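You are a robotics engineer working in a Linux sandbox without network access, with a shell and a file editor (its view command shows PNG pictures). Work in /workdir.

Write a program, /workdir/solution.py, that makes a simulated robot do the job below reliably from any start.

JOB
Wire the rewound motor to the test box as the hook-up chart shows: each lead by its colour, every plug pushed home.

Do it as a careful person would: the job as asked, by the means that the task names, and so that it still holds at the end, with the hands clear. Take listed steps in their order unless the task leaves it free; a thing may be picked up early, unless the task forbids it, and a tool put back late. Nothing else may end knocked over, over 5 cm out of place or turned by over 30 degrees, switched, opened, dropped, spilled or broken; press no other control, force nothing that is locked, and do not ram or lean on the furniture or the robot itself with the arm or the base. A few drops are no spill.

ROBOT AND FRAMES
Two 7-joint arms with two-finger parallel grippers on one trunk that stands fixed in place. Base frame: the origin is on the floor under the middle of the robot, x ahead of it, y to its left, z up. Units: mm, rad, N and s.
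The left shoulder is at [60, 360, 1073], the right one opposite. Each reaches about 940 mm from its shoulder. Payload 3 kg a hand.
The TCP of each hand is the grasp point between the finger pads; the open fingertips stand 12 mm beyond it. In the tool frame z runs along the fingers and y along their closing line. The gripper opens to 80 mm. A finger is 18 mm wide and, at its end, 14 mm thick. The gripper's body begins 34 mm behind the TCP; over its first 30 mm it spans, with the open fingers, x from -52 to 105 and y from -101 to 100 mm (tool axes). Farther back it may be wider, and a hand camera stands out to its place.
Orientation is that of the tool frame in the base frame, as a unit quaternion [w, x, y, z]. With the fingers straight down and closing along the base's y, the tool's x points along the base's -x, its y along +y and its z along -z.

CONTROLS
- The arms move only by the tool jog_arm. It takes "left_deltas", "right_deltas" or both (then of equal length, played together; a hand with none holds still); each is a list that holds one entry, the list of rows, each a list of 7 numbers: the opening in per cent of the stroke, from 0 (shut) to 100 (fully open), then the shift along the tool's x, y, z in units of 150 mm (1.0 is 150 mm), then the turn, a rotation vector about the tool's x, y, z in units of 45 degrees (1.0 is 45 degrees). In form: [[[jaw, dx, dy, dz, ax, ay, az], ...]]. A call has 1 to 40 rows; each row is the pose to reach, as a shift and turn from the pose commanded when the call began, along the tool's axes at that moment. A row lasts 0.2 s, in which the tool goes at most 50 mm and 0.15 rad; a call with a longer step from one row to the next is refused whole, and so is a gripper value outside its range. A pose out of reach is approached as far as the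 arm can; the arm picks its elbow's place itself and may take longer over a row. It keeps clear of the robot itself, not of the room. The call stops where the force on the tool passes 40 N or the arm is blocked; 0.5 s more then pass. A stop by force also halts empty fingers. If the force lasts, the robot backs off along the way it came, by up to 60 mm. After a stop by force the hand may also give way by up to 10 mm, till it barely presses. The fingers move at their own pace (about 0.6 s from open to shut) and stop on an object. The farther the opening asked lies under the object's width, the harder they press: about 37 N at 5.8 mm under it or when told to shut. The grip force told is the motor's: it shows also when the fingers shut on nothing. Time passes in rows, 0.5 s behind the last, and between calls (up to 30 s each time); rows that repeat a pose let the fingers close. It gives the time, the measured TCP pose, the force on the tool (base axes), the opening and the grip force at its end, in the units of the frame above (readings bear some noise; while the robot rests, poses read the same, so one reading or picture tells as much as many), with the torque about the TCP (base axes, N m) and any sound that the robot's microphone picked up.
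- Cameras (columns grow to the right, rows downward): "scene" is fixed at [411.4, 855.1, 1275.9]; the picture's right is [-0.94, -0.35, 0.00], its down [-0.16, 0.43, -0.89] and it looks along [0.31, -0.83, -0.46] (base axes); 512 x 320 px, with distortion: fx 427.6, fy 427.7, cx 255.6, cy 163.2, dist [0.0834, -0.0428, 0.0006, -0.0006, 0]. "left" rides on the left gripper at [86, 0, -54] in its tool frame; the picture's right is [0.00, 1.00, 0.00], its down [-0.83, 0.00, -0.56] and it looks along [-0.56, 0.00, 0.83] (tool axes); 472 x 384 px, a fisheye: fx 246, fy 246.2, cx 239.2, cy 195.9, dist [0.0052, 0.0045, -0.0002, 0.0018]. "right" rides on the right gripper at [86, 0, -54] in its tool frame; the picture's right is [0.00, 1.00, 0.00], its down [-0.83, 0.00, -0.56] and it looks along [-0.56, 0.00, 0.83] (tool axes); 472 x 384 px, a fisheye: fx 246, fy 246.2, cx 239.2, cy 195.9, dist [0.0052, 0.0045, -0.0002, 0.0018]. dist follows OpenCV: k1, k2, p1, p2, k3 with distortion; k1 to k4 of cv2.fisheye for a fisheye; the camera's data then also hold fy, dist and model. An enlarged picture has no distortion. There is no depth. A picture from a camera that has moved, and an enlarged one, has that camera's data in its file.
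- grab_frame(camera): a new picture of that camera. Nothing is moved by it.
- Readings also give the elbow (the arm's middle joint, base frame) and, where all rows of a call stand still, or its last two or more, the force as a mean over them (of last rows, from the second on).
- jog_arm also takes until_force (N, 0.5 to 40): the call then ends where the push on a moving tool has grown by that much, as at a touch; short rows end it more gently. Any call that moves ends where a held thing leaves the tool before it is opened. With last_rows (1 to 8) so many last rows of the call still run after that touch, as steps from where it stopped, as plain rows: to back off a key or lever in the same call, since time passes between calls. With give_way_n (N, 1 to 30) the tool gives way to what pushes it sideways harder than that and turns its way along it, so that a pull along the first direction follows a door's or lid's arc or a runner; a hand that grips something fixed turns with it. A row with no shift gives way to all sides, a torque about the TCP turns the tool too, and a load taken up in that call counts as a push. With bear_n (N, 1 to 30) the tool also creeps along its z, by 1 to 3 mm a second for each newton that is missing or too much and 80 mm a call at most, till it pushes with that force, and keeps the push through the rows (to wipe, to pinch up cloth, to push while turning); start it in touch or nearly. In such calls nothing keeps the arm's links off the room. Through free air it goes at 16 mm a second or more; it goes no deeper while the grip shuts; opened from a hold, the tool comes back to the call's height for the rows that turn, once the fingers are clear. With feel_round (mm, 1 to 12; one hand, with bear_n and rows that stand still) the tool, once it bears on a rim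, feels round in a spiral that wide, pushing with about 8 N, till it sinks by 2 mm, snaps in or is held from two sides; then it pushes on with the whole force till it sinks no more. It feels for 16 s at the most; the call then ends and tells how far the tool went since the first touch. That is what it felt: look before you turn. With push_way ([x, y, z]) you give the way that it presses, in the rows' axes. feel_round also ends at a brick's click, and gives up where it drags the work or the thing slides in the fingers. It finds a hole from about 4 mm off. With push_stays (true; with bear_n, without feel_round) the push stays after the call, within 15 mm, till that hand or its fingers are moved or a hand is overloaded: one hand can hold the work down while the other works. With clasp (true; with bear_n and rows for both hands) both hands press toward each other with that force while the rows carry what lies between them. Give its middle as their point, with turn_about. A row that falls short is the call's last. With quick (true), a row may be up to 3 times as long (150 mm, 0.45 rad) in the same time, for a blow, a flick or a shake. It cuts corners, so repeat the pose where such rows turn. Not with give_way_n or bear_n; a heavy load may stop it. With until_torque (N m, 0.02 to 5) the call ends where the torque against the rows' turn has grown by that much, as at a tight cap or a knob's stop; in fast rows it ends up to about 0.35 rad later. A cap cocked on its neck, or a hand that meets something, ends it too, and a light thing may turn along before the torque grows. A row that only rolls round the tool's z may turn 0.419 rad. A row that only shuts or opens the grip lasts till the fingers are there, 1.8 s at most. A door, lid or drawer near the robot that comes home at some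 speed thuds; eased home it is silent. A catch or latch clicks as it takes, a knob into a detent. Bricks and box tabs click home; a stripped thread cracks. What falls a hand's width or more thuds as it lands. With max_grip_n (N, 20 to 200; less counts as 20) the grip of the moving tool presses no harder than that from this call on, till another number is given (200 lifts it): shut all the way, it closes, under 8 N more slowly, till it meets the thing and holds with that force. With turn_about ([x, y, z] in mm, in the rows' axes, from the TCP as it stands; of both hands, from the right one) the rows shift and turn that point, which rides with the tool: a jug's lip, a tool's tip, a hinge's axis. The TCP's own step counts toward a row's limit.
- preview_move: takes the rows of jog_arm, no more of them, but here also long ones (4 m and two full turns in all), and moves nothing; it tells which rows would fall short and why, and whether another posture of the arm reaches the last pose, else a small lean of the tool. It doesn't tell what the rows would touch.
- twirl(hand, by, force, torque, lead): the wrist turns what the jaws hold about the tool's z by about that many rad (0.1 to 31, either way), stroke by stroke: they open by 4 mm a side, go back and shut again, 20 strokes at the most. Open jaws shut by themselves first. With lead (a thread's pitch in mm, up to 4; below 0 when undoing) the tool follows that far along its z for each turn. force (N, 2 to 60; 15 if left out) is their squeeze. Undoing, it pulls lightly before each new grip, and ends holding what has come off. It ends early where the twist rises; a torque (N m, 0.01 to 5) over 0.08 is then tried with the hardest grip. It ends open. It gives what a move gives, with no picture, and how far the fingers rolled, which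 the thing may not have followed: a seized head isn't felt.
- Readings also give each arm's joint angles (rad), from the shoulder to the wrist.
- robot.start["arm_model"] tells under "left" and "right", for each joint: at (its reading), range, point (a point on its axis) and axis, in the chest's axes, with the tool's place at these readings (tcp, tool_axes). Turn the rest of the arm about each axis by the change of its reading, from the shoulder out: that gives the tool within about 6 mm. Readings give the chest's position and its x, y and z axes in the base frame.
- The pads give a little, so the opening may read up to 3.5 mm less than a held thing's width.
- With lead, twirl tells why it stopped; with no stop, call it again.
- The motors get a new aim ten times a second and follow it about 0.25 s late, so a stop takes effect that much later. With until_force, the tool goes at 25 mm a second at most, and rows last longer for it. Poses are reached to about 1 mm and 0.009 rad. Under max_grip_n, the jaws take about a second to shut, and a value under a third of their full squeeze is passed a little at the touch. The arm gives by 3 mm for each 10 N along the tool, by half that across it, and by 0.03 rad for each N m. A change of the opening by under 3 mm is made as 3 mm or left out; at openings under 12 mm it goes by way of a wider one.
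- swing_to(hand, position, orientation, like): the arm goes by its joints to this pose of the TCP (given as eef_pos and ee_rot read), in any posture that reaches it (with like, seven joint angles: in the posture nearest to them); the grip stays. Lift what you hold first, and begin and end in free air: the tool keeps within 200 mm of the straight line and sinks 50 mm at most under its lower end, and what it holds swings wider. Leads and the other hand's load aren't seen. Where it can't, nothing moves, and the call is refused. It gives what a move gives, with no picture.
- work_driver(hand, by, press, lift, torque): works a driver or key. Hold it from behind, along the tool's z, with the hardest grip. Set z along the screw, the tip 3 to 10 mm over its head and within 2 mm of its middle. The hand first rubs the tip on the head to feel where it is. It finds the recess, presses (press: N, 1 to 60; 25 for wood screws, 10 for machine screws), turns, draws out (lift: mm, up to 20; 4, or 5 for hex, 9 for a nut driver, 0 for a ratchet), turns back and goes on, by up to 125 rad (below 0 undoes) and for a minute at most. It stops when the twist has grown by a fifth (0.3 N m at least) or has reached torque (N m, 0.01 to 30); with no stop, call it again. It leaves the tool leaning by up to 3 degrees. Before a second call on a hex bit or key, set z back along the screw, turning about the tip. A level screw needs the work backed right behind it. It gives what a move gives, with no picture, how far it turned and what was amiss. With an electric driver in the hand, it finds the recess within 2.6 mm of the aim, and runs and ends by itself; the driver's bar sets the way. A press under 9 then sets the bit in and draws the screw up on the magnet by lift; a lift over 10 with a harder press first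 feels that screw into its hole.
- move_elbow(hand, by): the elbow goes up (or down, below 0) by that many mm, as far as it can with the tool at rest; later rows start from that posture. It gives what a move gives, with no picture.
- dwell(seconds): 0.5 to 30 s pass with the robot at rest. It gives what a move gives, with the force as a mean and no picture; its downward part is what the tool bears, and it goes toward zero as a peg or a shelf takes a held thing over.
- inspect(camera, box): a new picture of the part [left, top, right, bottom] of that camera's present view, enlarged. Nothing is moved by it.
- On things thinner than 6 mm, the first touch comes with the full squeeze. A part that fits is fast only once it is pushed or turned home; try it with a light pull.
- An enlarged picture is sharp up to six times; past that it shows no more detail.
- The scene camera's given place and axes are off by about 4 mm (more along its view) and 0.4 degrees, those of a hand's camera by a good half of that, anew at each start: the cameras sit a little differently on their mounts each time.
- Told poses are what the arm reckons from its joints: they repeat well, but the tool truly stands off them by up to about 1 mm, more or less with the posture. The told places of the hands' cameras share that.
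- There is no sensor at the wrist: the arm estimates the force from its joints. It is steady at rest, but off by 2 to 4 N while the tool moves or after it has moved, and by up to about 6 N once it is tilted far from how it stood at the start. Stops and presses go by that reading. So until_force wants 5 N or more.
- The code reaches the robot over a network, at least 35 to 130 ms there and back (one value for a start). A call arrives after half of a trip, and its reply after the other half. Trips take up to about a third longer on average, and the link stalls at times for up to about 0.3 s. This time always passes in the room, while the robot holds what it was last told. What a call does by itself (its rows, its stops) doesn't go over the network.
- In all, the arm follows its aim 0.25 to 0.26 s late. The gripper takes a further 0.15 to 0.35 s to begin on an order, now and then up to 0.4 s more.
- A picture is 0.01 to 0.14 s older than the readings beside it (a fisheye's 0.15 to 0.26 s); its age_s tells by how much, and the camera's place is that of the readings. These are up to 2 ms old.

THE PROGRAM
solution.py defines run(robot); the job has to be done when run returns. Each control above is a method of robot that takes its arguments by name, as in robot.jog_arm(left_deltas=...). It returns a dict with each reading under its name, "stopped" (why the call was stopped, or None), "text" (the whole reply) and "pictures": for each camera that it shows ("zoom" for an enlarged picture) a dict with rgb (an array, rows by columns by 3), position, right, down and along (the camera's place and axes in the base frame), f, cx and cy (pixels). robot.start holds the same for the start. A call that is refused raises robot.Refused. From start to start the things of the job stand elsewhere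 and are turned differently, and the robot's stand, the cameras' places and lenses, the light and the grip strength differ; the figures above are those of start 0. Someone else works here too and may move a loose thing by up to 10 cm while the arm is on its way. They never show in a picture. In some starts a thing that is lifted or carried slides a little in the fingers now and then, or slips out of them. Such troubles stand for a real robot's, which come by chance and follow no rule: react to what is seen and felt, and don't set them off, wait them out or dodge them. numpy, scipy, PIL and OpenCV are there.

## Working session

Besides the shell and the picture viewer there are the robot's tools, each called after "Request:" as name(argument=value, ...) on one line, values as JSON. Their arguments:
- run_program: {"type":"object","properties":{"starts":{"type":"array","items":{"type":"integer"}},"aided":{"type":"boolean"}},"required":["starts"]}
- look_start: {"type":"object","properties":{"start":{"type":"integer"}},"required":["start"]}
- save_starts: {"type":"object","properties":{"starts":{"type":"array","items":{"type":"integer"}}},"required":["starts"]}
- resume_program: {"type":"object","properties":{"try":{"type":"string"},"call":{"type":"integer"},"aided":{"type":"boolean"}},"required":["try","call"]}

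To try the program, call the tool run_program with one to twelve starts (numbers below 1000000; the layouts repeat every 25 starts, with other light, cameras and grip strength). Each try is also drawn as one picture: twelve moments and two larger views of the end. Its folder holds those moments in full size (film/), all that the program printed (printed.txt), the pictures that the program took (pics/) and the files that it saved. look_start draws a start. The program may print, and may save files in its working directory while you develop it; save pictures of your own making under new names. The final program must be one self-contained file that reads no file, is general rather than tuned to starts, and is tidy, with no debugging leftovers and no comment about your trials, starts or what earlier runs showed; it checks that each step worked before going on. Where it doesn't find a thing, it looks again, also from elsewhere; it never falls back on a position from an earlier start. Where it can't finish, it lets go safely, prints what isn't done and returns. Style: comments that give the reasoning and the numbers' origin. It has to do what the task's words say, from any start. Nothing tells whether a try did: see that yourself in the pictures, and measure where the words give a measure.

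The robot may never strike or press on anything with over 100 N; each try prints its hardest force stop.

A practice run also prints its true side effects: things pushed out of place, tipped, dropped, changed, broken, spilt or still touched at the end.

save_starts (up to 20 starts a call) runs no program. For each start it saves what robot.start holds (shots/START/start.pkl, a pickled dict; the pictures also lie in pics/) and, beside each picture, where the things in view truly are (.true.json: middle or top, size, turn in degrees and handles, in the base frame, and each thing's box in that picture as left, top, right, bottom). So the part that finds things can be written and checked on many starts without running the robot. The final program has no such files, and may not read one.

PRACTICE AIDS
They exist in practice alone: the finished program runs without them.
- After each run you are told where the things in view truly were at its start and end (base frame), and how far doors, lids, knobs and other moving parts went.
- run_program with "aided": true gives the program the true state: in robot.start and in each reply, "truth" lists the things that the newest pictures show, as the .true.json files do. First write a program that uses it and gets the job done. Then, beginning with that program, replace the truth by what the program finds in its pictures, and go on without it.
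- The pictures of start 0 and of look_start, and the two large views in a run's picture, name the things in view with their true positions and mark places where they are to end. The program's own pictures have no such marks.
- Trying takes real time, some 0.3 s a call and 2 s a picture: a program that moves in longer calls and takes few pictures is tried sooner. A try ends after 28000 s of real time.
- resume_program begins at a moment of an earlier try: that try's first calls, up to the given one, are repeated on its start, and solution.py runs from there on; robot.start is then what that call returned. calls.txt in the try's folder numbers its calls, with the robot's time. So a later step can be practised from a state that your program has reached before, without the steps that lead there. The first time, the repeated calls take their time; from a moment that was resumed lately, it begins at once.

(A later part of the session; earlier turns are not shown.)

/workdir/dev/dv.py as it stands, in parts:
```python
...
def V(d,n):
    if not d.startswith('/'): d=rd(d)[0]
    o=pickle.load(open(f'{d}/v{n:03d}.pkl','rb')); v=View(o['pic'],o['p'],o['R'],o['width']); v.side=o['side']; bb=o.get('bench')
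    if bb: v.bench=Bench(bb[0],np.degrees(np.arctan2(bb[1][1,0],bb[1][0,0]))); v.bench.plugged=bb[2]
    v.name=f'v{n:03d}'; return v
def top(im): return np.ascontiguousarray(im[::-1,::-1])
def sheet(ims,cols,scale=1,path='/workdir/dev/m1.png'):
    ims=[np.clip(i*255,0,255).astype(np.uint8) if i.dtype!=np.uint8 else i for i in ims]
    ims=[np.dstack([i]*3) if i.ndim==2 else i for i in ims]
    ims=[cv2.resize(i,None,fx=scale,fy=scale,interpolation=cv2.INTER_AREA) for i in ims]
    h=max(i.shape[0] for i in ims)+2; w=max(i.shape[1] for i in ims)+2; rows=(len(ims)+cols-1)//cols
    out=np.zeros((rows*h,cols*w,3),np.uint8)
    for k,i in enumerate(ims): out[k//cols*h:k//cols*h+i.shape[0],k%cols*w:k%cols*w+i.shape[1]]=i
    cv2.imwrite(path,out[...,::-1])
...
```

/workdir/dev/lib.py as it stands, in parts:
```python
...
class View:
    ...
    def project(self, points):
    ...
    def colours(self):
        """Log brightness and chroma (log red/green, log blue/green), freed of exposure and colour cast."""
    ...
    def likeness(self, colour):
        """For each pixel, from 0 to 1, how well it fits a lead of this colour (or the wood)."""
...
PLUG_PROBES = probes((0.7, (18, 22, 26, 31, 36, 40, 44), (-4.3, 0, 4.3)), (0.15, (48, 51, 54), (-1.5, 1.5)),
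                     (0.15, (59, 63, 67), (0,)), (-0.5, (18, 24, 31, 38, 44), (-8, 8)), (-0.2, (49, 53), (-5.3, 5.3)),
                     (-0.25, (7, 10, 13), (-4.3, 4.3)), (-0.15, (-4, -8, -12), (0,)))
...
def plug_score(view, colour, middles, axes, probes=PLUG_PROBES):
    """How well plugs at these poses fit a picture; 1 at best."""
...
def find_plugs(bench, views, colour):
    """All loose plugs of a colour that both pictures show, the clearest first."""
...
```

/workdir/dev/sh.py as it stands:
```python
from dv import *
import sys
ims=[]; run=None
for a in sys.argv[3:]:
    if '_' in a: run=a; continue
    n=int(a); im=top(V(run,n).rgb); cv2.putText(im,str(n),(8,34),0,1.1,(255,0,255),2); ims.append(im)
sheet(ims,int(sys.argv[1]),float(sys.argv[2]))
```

```bash
cd /workdir/dev; f=$(ls -d /workdir/runs/032_start36*/); awk '/picture 23 /{p=1} /picture 31 /{p=0} p' $f/printed.txt | sed 's/stopped in row.*got//' | cut -c1-170; grep -n -E "heard|stopped" $f/printed.txt | grep -v -E "snap|as much as" | cut -c1-200; python3 sh.py 4 0.5 032_start36 30 31 45 47 55 87 136 137
```

```text
   picture 23 left t 180.6
search yellow [607.29 305.08 725.  ] [<yellow [604.6 307.6 725. ] yaw 79 dip -0 s 0.95>, <yellow [754.9 112.7 725. ] yaw -80 dip -0 s 0.85>]
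   pick right <yellow [604.6 307.6 725. ] yaw 79 dip -0 s 0.95> <grip 44 skew 0 open 26>
   picture 24 right t 191.3
   close <yellow [602.2 308.2 725. ] yaw 76 dip -0 s 0.94>
   picture 25 right t 192.6
   close <yellow [601.6 308.3 725. ] yaw 76 dip -0 s 0.94>
   stopped right [599.  299.  735.6] stopped in row 4 (right hand): the force on the tool passed its limit at 40 N (the readings are from after the stop); the commanded p
   gripped 11.5 z 0.44 [0.87 1.37 0.06 0.9  1.13 0.29 1.67]
   prior [20.56  0.   36.68] [ 0.69 -0.    0.72]
   rest <yellow [ 772.7 -349.6  725. ] yaw -120 dip -0 s 1.00> way -100.0 low 14.0
   trailed [-0.7   0.42 -0.93] [ 0.25  0.89  0.14  1.75  0.38 -0.24 -0.44]
   picture 26 right t 232.0
   picture 27 right t 233.8
   picture 28 right t 235.5
   held [-8.   -2.22  6.06 -3.39  0.1  -0.  ] q 4.9 tip [17.81 -2.15 28.14]
   picture 29 right t 238.1
   socket [ 2.17 -1.69  4.98] clear 0.54
   stopped right [ 806.4 -126.9  796.6]  [-0.6  1.9  2.2]
   picture 30 right t 242.0
   held [-0.09 -0.03 -0.38  0.08 -0.12  0.  ] q 4.58 tip [17.5  -2.26 28.28]
   hole touch [-1.3   0.   -0.41] tip moved [-0.33  0.1   0.07] tilt [ 0.04  0.   -1.  ] reach 37.6
   poke 0 0 [-0.21  0.43 -3.89] [0.48 0.47 3.5 ]
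   steepen 5.57
   press 14 0 [-1.25  0.26 -9.41] [-6.68 -0.66  9.6 ] 11.5
   press 18 0 [ -0.95   0.32 -10.99] [-6.17 -0.41 14.4 ] 11.5
   press 20 1 [ -1.01   0.31 -11.66] [-3.07 -0.   20.2 ] 11.5
   press 22 2 [  0.02   0.2  -12.99] [-0.79  0.17 20.  ] 11.5
   press 24 3 [  0.07   0.36 -14.06] [-3.35 -0.22 21.3 ] 11.5
    heard: snap
   press 26 4 [ -0.33   0.14 -14.83] [-0.49 -1.1  25.6 ] 11.5
   DATA right 1 sized [ -1.63   0.15 -15.24] touch [ -0.33   0.14 -14.83]
   stopped right [ 802.8 -123.3  778.6]  [-0.1  3.5  3.5]
===== yellow 0 False
75:   stopped right [599.  299.  735.6] stopped in row 4 (right hand): the force on the tool passed its limit at 40 N (the readings are from after the stop); the commanded pose is now the measured one
```

View /workdir/dev/m1.png

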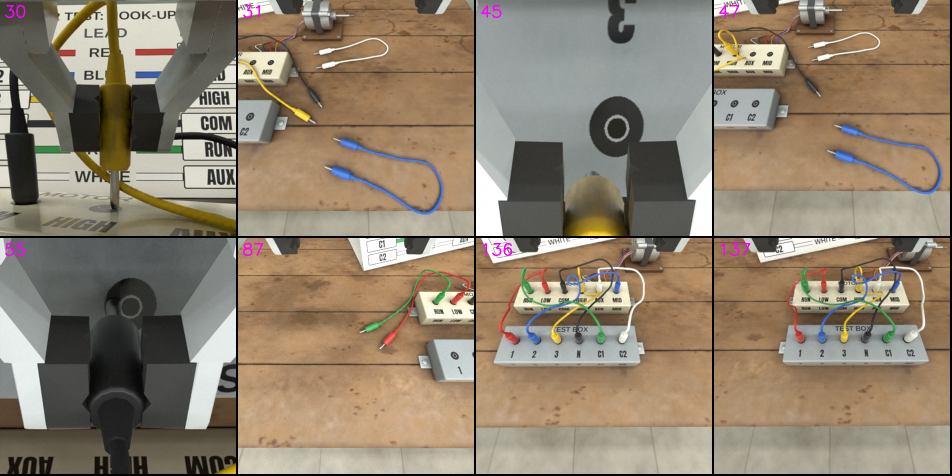

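```bash
cd /workdir/dev; for s in 25 30 32 34 35; do echo "== $s"; W=260 ./lg2.sh 032_start$s | grep -E "!|move|misses [1-9]" | cut -c1-200; done; python3 sh.py 5 0.42 032_start31 7 10 13 35 42 46 56 61 62 76 128 130 132 182 184
```

```text
== 25
[17] yellow 1 False | s [<[659 229 724] yaw -98 s 0.94>, <[702 223 724] yaw -98 s 0.89>] | pick left <yellow [702 223 724] yaw -98 s 0.89> <grip 44 skew 0 open 26> | rest <yellow [740 156 724] yaw 116
[26] yellow 0 False | s [<[786 119 724] yaw 111 s 0.74>] | move to <yellow [693 146 724] yaw 108 s 1.00> | pick left <yellow [786 119 724] yaw 111 s 0.74> <grip -115 skew 0 open 26> | 
[32] yellow 0 True | s [<[697 148 724] yaw 135 s 0.87>] | pick left <yellow [697 148 724] yaw 135 s 0.87> <grip -90 skew 0 open 26> | IN left clear 0.63 misses 8 press 20 err [1.19 0.44 -16.45] reach 
    [132] ! check [0.26 0.23 0.25 0.3 0.17 0.25 0.22 0.16 0.69 0.19 0.39 0.22] [0, 0] All twelve plugs have snapped home. | 
    [132] ! DONE 12 [[1, 1, 1, 1, 1, 1], [1, 1, 1, 1, 1, 1]] 1147.3 1151.1 
== 30
[48] red 1 False | s [<[564 95 724] yaw -104 s 0.96>, <[607 85 724] yaw -102 s 0.94>] | pick left <red [564 95 724] yaw -104 s 0.96> <grip 44 skew 0 open 26> | rest <red [698 115 724] yaw 132 s 1.00> 
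[59] white 1 False | s [<[769 -348 724] yaw 95 s 0.97>, <[813 -345 724] yaw 93 s 0.94>] | pick right <white [769 -348 724] yaw 95 s 0.97> <grip 44 skew 0 open 26> | rest <white [698 -315 724] yaw -132
[81] blue 1 False | s [<[573 -360 724] yaw 72 s 0.76>, <[615 -375 724] yaw 70 s 0.74>] | pick right <blue [573 -360 724] yaw 72 s 0.76> <grip 44 skew 0 open 26> | rest <blue [745 -349 724] yaw -116 s 
    [130] ! check [0.33 0.27 0.29 0.34 0.27 0.27 0.26 0.15 0.21 0.23 0.42 0.35] [0, 0] All twelve plugs have snapped home. | 
    [130] ! DONE 12 [[1, 1, 1, 1, 1, 1], [1, 1, 1, 1, 1, 1]] 1094.3 1096.5 
== 32
[34] yellow 0 False | s [<[789 162 724] yaw 110 s 0.80>] | move to <yellow [691 195 724] yaw 108 s 1.00> | pick left <yellow [789 162 724] yaw 110 s 0.80> <grip -115 skew -15 open 31> | 
    [90] ! With the white lead, the plug did not go home; looking again. 
[99] white 0 False | s [<[764 -217 724] yaw -172 s 0.91>] | move to <white [650 -227 724] yaw -124 s 1.00> | pick right <white [764 -217 724] yaw -172 s 0.91> <grip 90 skew 0 open 26> | 
[105] green 1 False | s [<[855 150 724] yaw -101 s 0.88>, <[898 141 724] yaw -100 s 0.83>] | move to <green [797 258 724] yaw -90 s 1.00> | pick left <green [855 150 724] yaw -101 s 0.88> <grip 45 ske
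[131] blue 0 False | s [<[768 -278 724] yaw -117 s 0.88>] | move to <blue [674 -281 724] yaw -116 s 1.00> | pick right <blue [768 -278 724] yaw -117 s 0.88> <grip 90 skew 0 open 26> | 
    [175] ! check [0.26 0.18 0.18 0.23 0.19 0.21 0.17 0.33 0.25 0.27 0.35 0.22] [0, 0] All twelve plugs have snapped home. | 
    [175] ! DONE 12 [[1, 1, 1, 1, 1, 1], [1, 1, 1, 1, 1, 1]] 1450.9 1451.7 
== 34
[17] yellow 1 False | s [<[730 147 735] yaw -96 s 0.88>, <[769 143 738] yaw -91 s 0.83>] | move to <yellow [636 281 724] yaw 90 s 1.00> | pick left <yellow [730 147 735] yaw -96 s 0.88> <grip -90 skew
[30] yellow 0 False | s [<[764 -323 724] yaw -127 s 0.86>] | move to <yellow [683 -307 724] yaw -124 s 1.00> | pick right <yellow [764 -323 724] yaw -127 s 0.86> <grip 90 skew 0 open 26> | 
    [34] ! With the yellow lead, something lies under the fingers beside the yellow plug; looking again. 
[34] yellow 0 False | s [<[764 -324 724] yaw -127 s 0.84>] | move to <yellow [683 -307 724] yaw -124 s 1.00> | pick right <yellow [764 -324 724] yaw -127 s 0.84> <grip 65 skew 0 open 26> | 
    [38] ! With the yellow lead, the fingers did not close on the yellow lead alone; looking again. 
[38] yellow 0 False | s [<[765 -322 724] yaw -128 s 0.82>] | move to <yellow [683 -307 724] yaw -124 s 1.00> | pick right <yellow [765 -322 724] yaw -128 s 0.82> <grip -90 skew 0 open 21> | 
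    [42] ! With the yellow lead, something lies under the fingers beside the yellow plug; looking again. 
    [44] ! lay again yellow 
    [44] ! heard: pop rest <yellow [771 -343 724] yaw -120 s 1.00> way -100 low 14.0 | IN right clear 0.71 misses 2 press 26 err [2.81 0.6 -15.82] reach 42.4 | 
    [55] ! With the yellow lead, something lies under the fingers beside the yellow plug; looking again. 
    [59] ! With the yellow lead, something lies under the fingers beside the yellow plug; looking again. 
[59] yellow 0 True | s [<[780 -326 724] yaw -119 s 0.84>] | move to <yellow [683 -307 724] yaw -124 s 1.00> | pick right <yellow [780 -326 724] yaw -119 s 0.84> <grip 90 skew 0 open 26> | 
    [63] ! stopped right [780.7 -323.8 732.2] the force on the tool passed its limit at 40 N (the readings are from after the stop); the commanded pose is now the measured one [-0.3 0.9 1.7] 
[81] red 1 False | s [<[623 106 724] yaw -107 s 0.95>, <[663 86 724] yaw -111 s 0.94>] | pick left <red [623 106 724] yaw -107 s 0.95> <grip 44 skew 0 open 26> | rest <red [748 117 724] yaw 132 s 1.00
[103] green 1 False | s [<[831 108 724] yaw -75 s 0.86>, <[874 119 724] yaw -73 s 0.82>] | pick left <green [831 108 724] yaw -75 s 0.86> <grip 44 skew 0 open 26> | rest <green [795 150 724] yaw 116 s
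[112] green 0 False | s [<[805 122 724] yaw 118 s 0.91>] | move to <green [736 186 724] yaw 112 s 1.00> | pick left <green [805 122 724] yaw 118 s 0.91> <grip 90 skew 0 open 26> | 
[127] blue 0 False | s [<[805 -314 724] yaw -113 s 0.87>] | move to <blue [687 -356 724] yaw -128 s 1.00> | pick right <blue [805 -314 724] yaw -113 s 0.87> <grip -115 skew 0 open 26> | 
    [171] ! check [0.29 0.23 0.27 0.26 0.28 0.28 0.23 0.17 0.24 0.19 0.37 0.25] [0, 0] All twelve plugs have snapped home. | 
    [171] ! DONE 12 [[1, 1, 1, 1, 1, 1], [1, 1, 1, 1, 1, 1]] 1564.7 1568.4 
== 35
    [32] ! With the yellow lead, something lies under the fingers beside the yellow plug; looking again. 
    [54] ! stopped left [598.2 71.1 734.9] the force on the tool passed its limit at 40 N (the readings are from after the stop); the commanded pose is now the measured one [1.5 0.1 -1.7] rest <red [6
    [134] ! check [0.34 0.42 0.21 0.7 0.28 0.22 0.26 0.14 0.14 0.18 0.38 0.3] [0, 0] All twelve plugs have snapped home. | 
    [134] ! DONE 12 [[1, 1, 1, 1, 1, 1], [1, 1, 1, 1, 1, 1]] 1098.1 1102.7 
```

View /workdir/dev/m1.png

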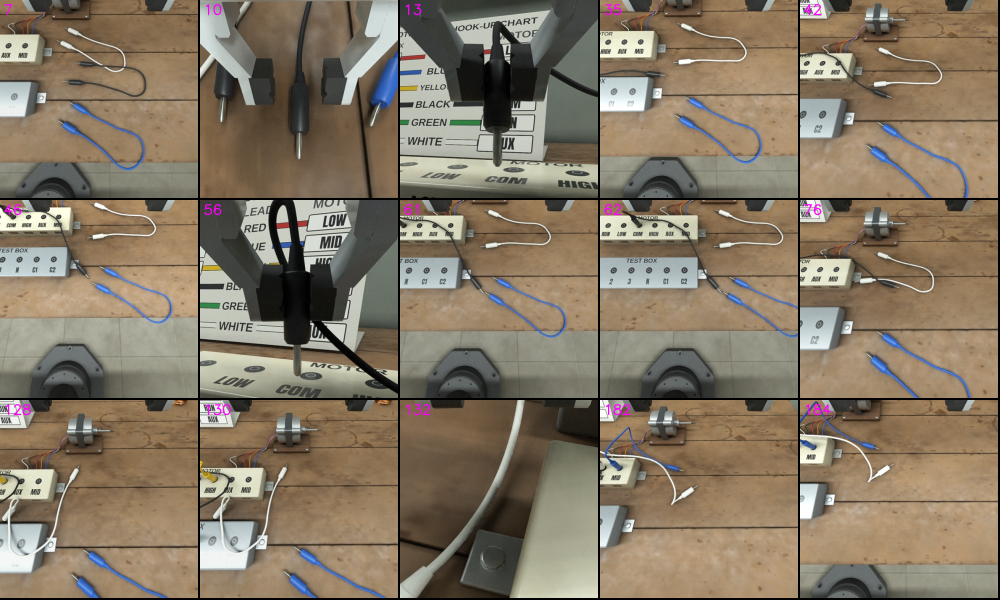

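```bash
cd /workdir/dev; f=$(ls -d /workdir/runs/032_start32*/); awk '/picture 7[0-9] /{p=1} /picture 91 /{p=0} p' $f/printed.txt | sed 's/stopped in row.*got//' | grep -v picture | tail -62 | cut -c1-130; python3 sh.py 6 0.35 032_start34 31 33 34 38 42 53 55 59 63 032_start35 30 32 36 032_start32 79 80 83 85 88 90
```

```text
search red [699.41 214.54 724.5 ] [<red [695.7 208.6 724.5] yaw 132 dip -0 s 0.95>]
   ready left (<red [695.7 208.6 724.5] yaw 132 dip -0 s 0.95>, <grip -90 skew 0 open 26>)
===== white 1 False
search white [ 795.7  -260.21  724.5 ] [<white [ 817.5 -259.6  724.5] yaw 89 dip -0 s 0.94>, <white [ 772.5 -260.3  725.8] yaw 86 
   pick right <white [ 772.5 -260.3  725.8] yaw 86 dip 14 s 0.94> <grip 44 skew 0 open 26>
   close <white [ 769.4 -260.4  725.8] yaw 92 dip 14 s 0.98>
   close <white [ 770.  -260.4  725.8] yaw 91 dip 14 s 0.98>
   gripped 11.2 z -0.07 [0.   1.05 0.03 1.35 0.71 0.88 1.07]
   prior [24.35 -0.   34.56] [0.7  0.   0.72]
   rest <white [ 699.3 -217.   724.5] yaw -132 dip -0 s 1.00> way -112.0 low 14.0
   trailed [2.32 0.29 1.33] [ 0.48  0.85  0.03  1.82  0.47 -0.29 -0.34]
   held [-2.52  0.36  3.89  0.22  0.28  0.  ] q 2.9 tip [25.48  0.58 29.95]
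   socket [ 2.49 -0.82  4.41] clear 0.68
   stopped right [759.3 -65.9 799.5]  [-0.6 -4.   0.6]
   held [-0.18 -0.87 -0.08  0.01 -0.27  0.  ] q 2.28 tip [25.31 -0.47 29.88]
   hole touch [-7.71 -0.02 -2.54] tip moved [-0.08  1.04  0.18] tilt [ 0.04  0.   -1.  ] reach 41.0
    miss [-0.18 -0.18  0.09] [ 1.49  0.33 10.1 ]
   poke -1.15 0 [-3.39  0.14 -3.19] [-3.93  2.09  3.5 ]
   steepen 9.32
   press 14 0 [-4.06 -0.48 -3.57] [-2.66  2.4  14.9 ] 11.3
   press 18 0 [-3.94 -0.44 -3.57] [-4.06  1.72 17.5 ] 11.3
   press 20 1 [-4.05 -0.48 -3.56] [-3.15  1.61 19.1 ] 11.3
   press 22 2 [-4.01 -0.43 -3.56] [-1.88  1.92 21.5 ] 11.3
   press 24 3 [-3.96 -0.35 -3.56] [-0.84  1.56 25.8 ] 11.3
   press 26 4 [-3.31 -0.19 -3.46] [-0.27  1.05 24.2 ] 11.3
   press 26 5 [-1.77 -0.35 -3.66] [ 3.3   0.98 26.9 ] 11.3
   DATA right 1 sized [-9.48 -0.38 -6.2 ] touch [-1.77 -0.35 -3.66]
   held [-1.04 -0.27 -1.11  0.   -0.58  0.  ] q 2.56 tip [19.52 -1.1  33.22]
   socket [ 1.95 -0.64  4.95] clear 0.78
   stopped right [757.9 -56.8 800.5]  [-1.7 -2.5 -0.2]
   held [ 0.31  0.29 -0.43 -0.04  0.03  0.01] q 2.25 tip [19.32 -0.8  33.73]
   hole touch [-3.66  0.05 -1.79] tip moved [-0.45 -0.3  -0.32] tilt [ 0.03 -0.   -1.  ] reach 42.0
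    miss [ 0.11  0.05 -0.01] [2.44 0.32 7.8 ]
    miss [-0.3   0.08 -0.01] [2.22 0.61 6.4 ]
    miss [ 1.24 -0.34 -0.01] [ 3.01  0.13 10.2 ]
    miss [-0.39  0.43 -0.31] [2.58 1.97 6.6 ]
    miss [ 0.6  -1.29 -0.21] [2.5 0.2 6.9]
    miss [-0.38 -1.37 -0.11] [3.42 0.41 7.3 ]
    miss [ 1.19  0.73 -0.31] [2.8  1.68 9.4 ]
    miss [-1.32 -0.41 -0.21] [1.48 2.14 6.7 ]
    miss [ 2.57 -0.17 -0.11] [2.77 2.22 7.7 ]
   held [ 0.34  0.35  5.34  0.04 -0.32  0.  ] q 2.72 tip [23.95 -0.6  31.02]
   socket [ 2.   -0.65  4.27] clear 0.73
   stopped right [765.9 -64.8 800.2]  [-0.7 -1.7 -1.4]
   held [-0.16 -0.35 -0.51 -0.06  0.16  0.  ] q 2.12 tip [23.4  -0.84 31.19]
   hole touch [-2.74  0.02 -1.44] tip moved [-0.54  0.26  0.14] tilt [ 0.03 -0.   -1.  ] reach 41.7
    miss [-2.2   0.07 -1.71] [-5.29 -0.93  4.5 ]
   poke -1.15 0 [-0.96  0.23 -3.48] [-2.46  0.85  2.9 ]
   steepen 0
   press 14 0 [-1.13  0.26 -3.6 ] [ 2.35  1.31 14.6 ] 11.5
   press 18 0 [-1.13  0.26 -3.6 ] [ 0.92  0.53 17.6 ] 11.5
   press 20 1 [-1.32  0.12 -3.61] [ 2.03  0.36 18.9 ] 11.5
   press 22 2 [-1.51  0.12 -3.72] [ 1.66  1.75 21.6 ] 11.5
   press 24 3 [-1.53 -0.04 -3.83] [ 0.48  0.79 24.5 ] 11.5
   press 26 4 [-1.68 -0.14 -3.83] [ 2.47  0.42 23.  ] 11.5
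   press 26 5 [-1.56 -0.19 -4.14] [ 5.36  1.12 27.3 ] 11.5
   DATA right 1 sized [-4.3  -0.17 -5.58] touch [-1.56 -0.19 -4.14]
With the white lead, the plug did not go home; looking again.
===== white 1 False
```

View /workdir/dev/m1.png

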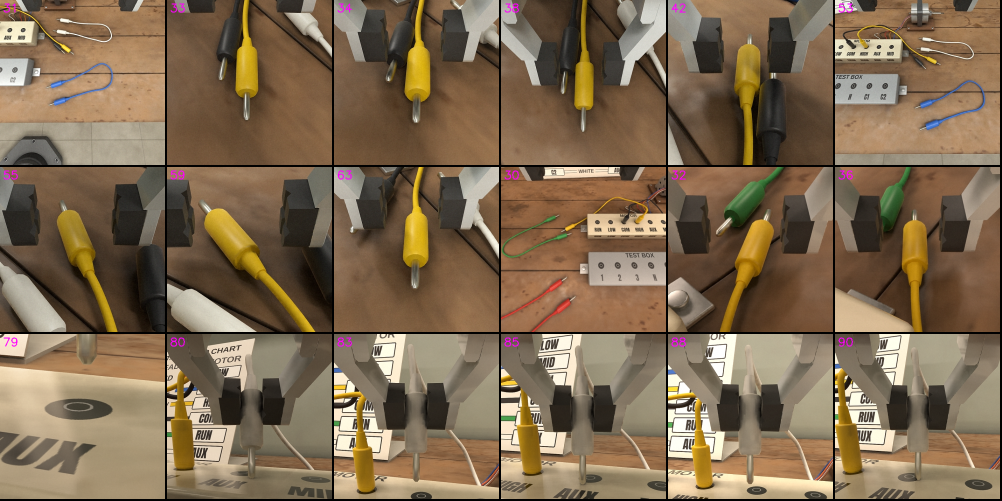

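```bash
cd /workdir/dev; cat > t15.py <<'E'
from dv import *
ims=[]
for run,n,col,c in (('032_start31',182,'blue',(781,-223,725)),('032_start30',82,'blue',(573,-360,725)),('032_start31',7,'black',(680,-220,725)),('032_start25',27,'yellow',(786,119,725))):
    v=V(run,n); u=v.project(np.array(c,float)).astype(int); s=np.s_[max(u[1]-40,0):u[1]+40,max(u[0]-50,0):u[0]+50]
    t=v.colours()[u[1]-2:u[1]+3,u[0]-2:u[0]+3].reshape(-1,3); print(run,col,np.median(t,0),v.rgb.shape,v.focal)
    ims+= [top(v.rgb[s]),top(v.likeness(col)[s])]
sheet(ims,4,2.2)
E
python3 t15.py
```

```text
032_start31 blue [ 0.08 -0.38  0.48] (472, 472, 3) [292.5 292.5]
032_start30 blue [ 0.03 -0.37  0.44] (472, 472, 3) [292.5 292.5]
032_start31 black [-0.31  0.04 -0.03] (472, 472, 3) [292.5 292.5]
032_start25 yellow [ 0.31  0.21 -1.17] (472, 472, 3) [292.5 292.5]
```

View /workdir/dev/m1.png

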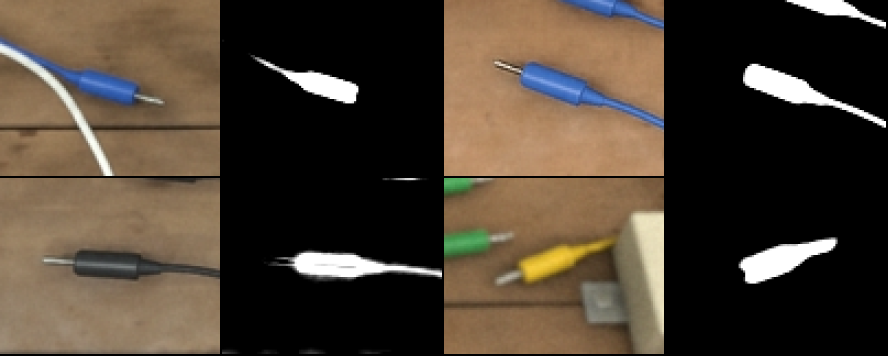

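```bash
cd /workdir/dev; cat > t15.py <<'E'
from dv import *
for run,ns,col in (('032_start31',(182,183),'blue'),('032_start31',(184,185),'blue'),('032_start30',(82,83),'blue'),('032_start31',(7,8),'black'),('032_start25',(27,28),'yellow'),('032_start32',(73,74),'white')):
    vs=[V(run,n) for n in ns]; ps=find_plugs(vs[0].bench,vs,col); print(run,ps, vs[0].eye, vs[1].eye)
    for p in ps[:1]:
      for v in vs:
        out=[]; i=0
        for n in (21,6,3,10,4,6,3):
            pr=PLUG_PROBES[i:i+n].copy(); pr[:,2]=1/n; i+=n
            out.append(plug_score(v,col,p.middle[None],p.axis[None],pr)[0])
        print('   ',np.array(out), v.project(p.middle))
E
python3 t15.py
```

```text
032_start31 [<blue [ 781.  -223.7  724.6] yaw -110 dip -0 s 0.71>] [ 632.5 -295.2 1041.4] [ 632.4 -205.  1041.3]
    [0.87 0.83 0.71 0.01 0.02 0.   0.  ] [297.03 309.85]
    [0.64 0.49 0.46 0.   0.01 0.   0.  ] [220.8  310.17]
032_start31 [<blue [ 776.9 -226.9  734.3] yaw -78 dip 58 s 0.75>] [ 664.  -305.9 1041.1] [ 663.8 -215.  1040.6]
    [0.88 0.93 0.39 0.   0.04 0.   0.  ] [306.79 361.89]
    [0.87 1.   0.92 0.01 0.19 0.03 0.  ] [225.58 362.15]
032_start30 [<blue [ 573.8 -360.6  724.7] yaw 72 dip -0 s 0.76>, <blue [ 615.3 -375.3  724.7] yaw 70 dip -0 s 0.74>] [ 550.7 -413.4 1041.3] [ 550.2 -323.5 1040.4]
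    [0.93 0.94 0.91 0.   0.   0.   0.  ] [286.52 278.67]
    [0.63 0.78 0.29 0.   0.   0.   0.  ] [200.84 279.2 ]
032_start31 [<black [ 680.  -220.   726.9] yaw 86 dip 20 s 0.80>, <black [ 727.1 -245.8  724.6] yaw 84 dip -0 s 0.79>] [ 659.4 -277.6 1041. ] [ 659.3 -187.8 1040.8]
    [0.85 0.96 0.9  0.02 0.01 0.01 0.01] [292.56 275.11]
    [0.84 0.94 0.82 0.01 0.03 0.01 0.  ] [206.04 274.98]
032_start25 [<yellow [786.1 119.7 724.6] yaw 111 dip -0 s 0.74>] [ 605.9  202.3 1039.2] [ 604.7  112.5 1039.4]
    [0.99 0.99 1.   0.35 0.28 0.03 0.  ] [169.29 333.5 ]
    [1.   0.99 0.98 0.38 0.3  0.06 0.  ] [242.02 334.29]
032_start32 [<white [ 770.  -260.8  732.7] yaw 91 dip -0 s 0.91>, <white [ 811.5 -258.5  736.5] yaw 89 dip -0 s 0.70>] [ 660.2 -215.4 1041.6] [ 775.6 -226.9  878.3]
    [0.98 0.97 0.99 0.01 0.01 0.01 0.  ] [194.53 279.43]
    [0.93 0.96 0.93 0.01 0.02 0.   0.  ] [225.04 215.33]
```

```bash
cd /workdir/dev; cat > t15.py <<'E'
from dv import *
ims=[]
for run,n,col,c in (('032_start31',183,'blue',(781,-223,725)),('032_start30',83,'blue',(573,-360,725)),('032_start25',28,'yellow',(786,119,725)),('032_start31',185,'blue',(781,-223,725))):
    v=V(run,n); u=v.project(np.array(c,float)).astype(int); s=np.s_[max(u[1]-40,0):u[1]+40,max(u[0]-50,0):u[0]+50]
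    t=v.colours()[u[1]-2:u[1]+3,u[0]-2:u[0]+3].reshape(-1,3); print(run,col,np.median(t,0),v.rgb[u[1],u[0]],v.rgb[u[1]-25,u[0]], v.colours()[u[1]-25,u[0]])
    ims+= [top(v.rgb[s]),top(v.likeness(col)[s])]
sheet(ims,4,2.2)
E
python3 t15.py
```

```text
032_start31 blue [ 0.06 -0.35  0.48] [ 69 110 192] [147 121  88] [ 0.1   0.27 -0.33]
032_start30 blue [ 0.12 -0.2   0.29] [ 90 129 201] [176 136 101] [-0.    0.4  -0.41]
032_start25 yellow [ 0.32  0.21 -1.19] [233 193  58] [129 101  69] [-0.    0.27 -0.34]
032_start31 blue [ 0.13 -0.37  0.48] [ 70 113 195] [147 130 109] [ 0.28  0.18 -0.19]
```

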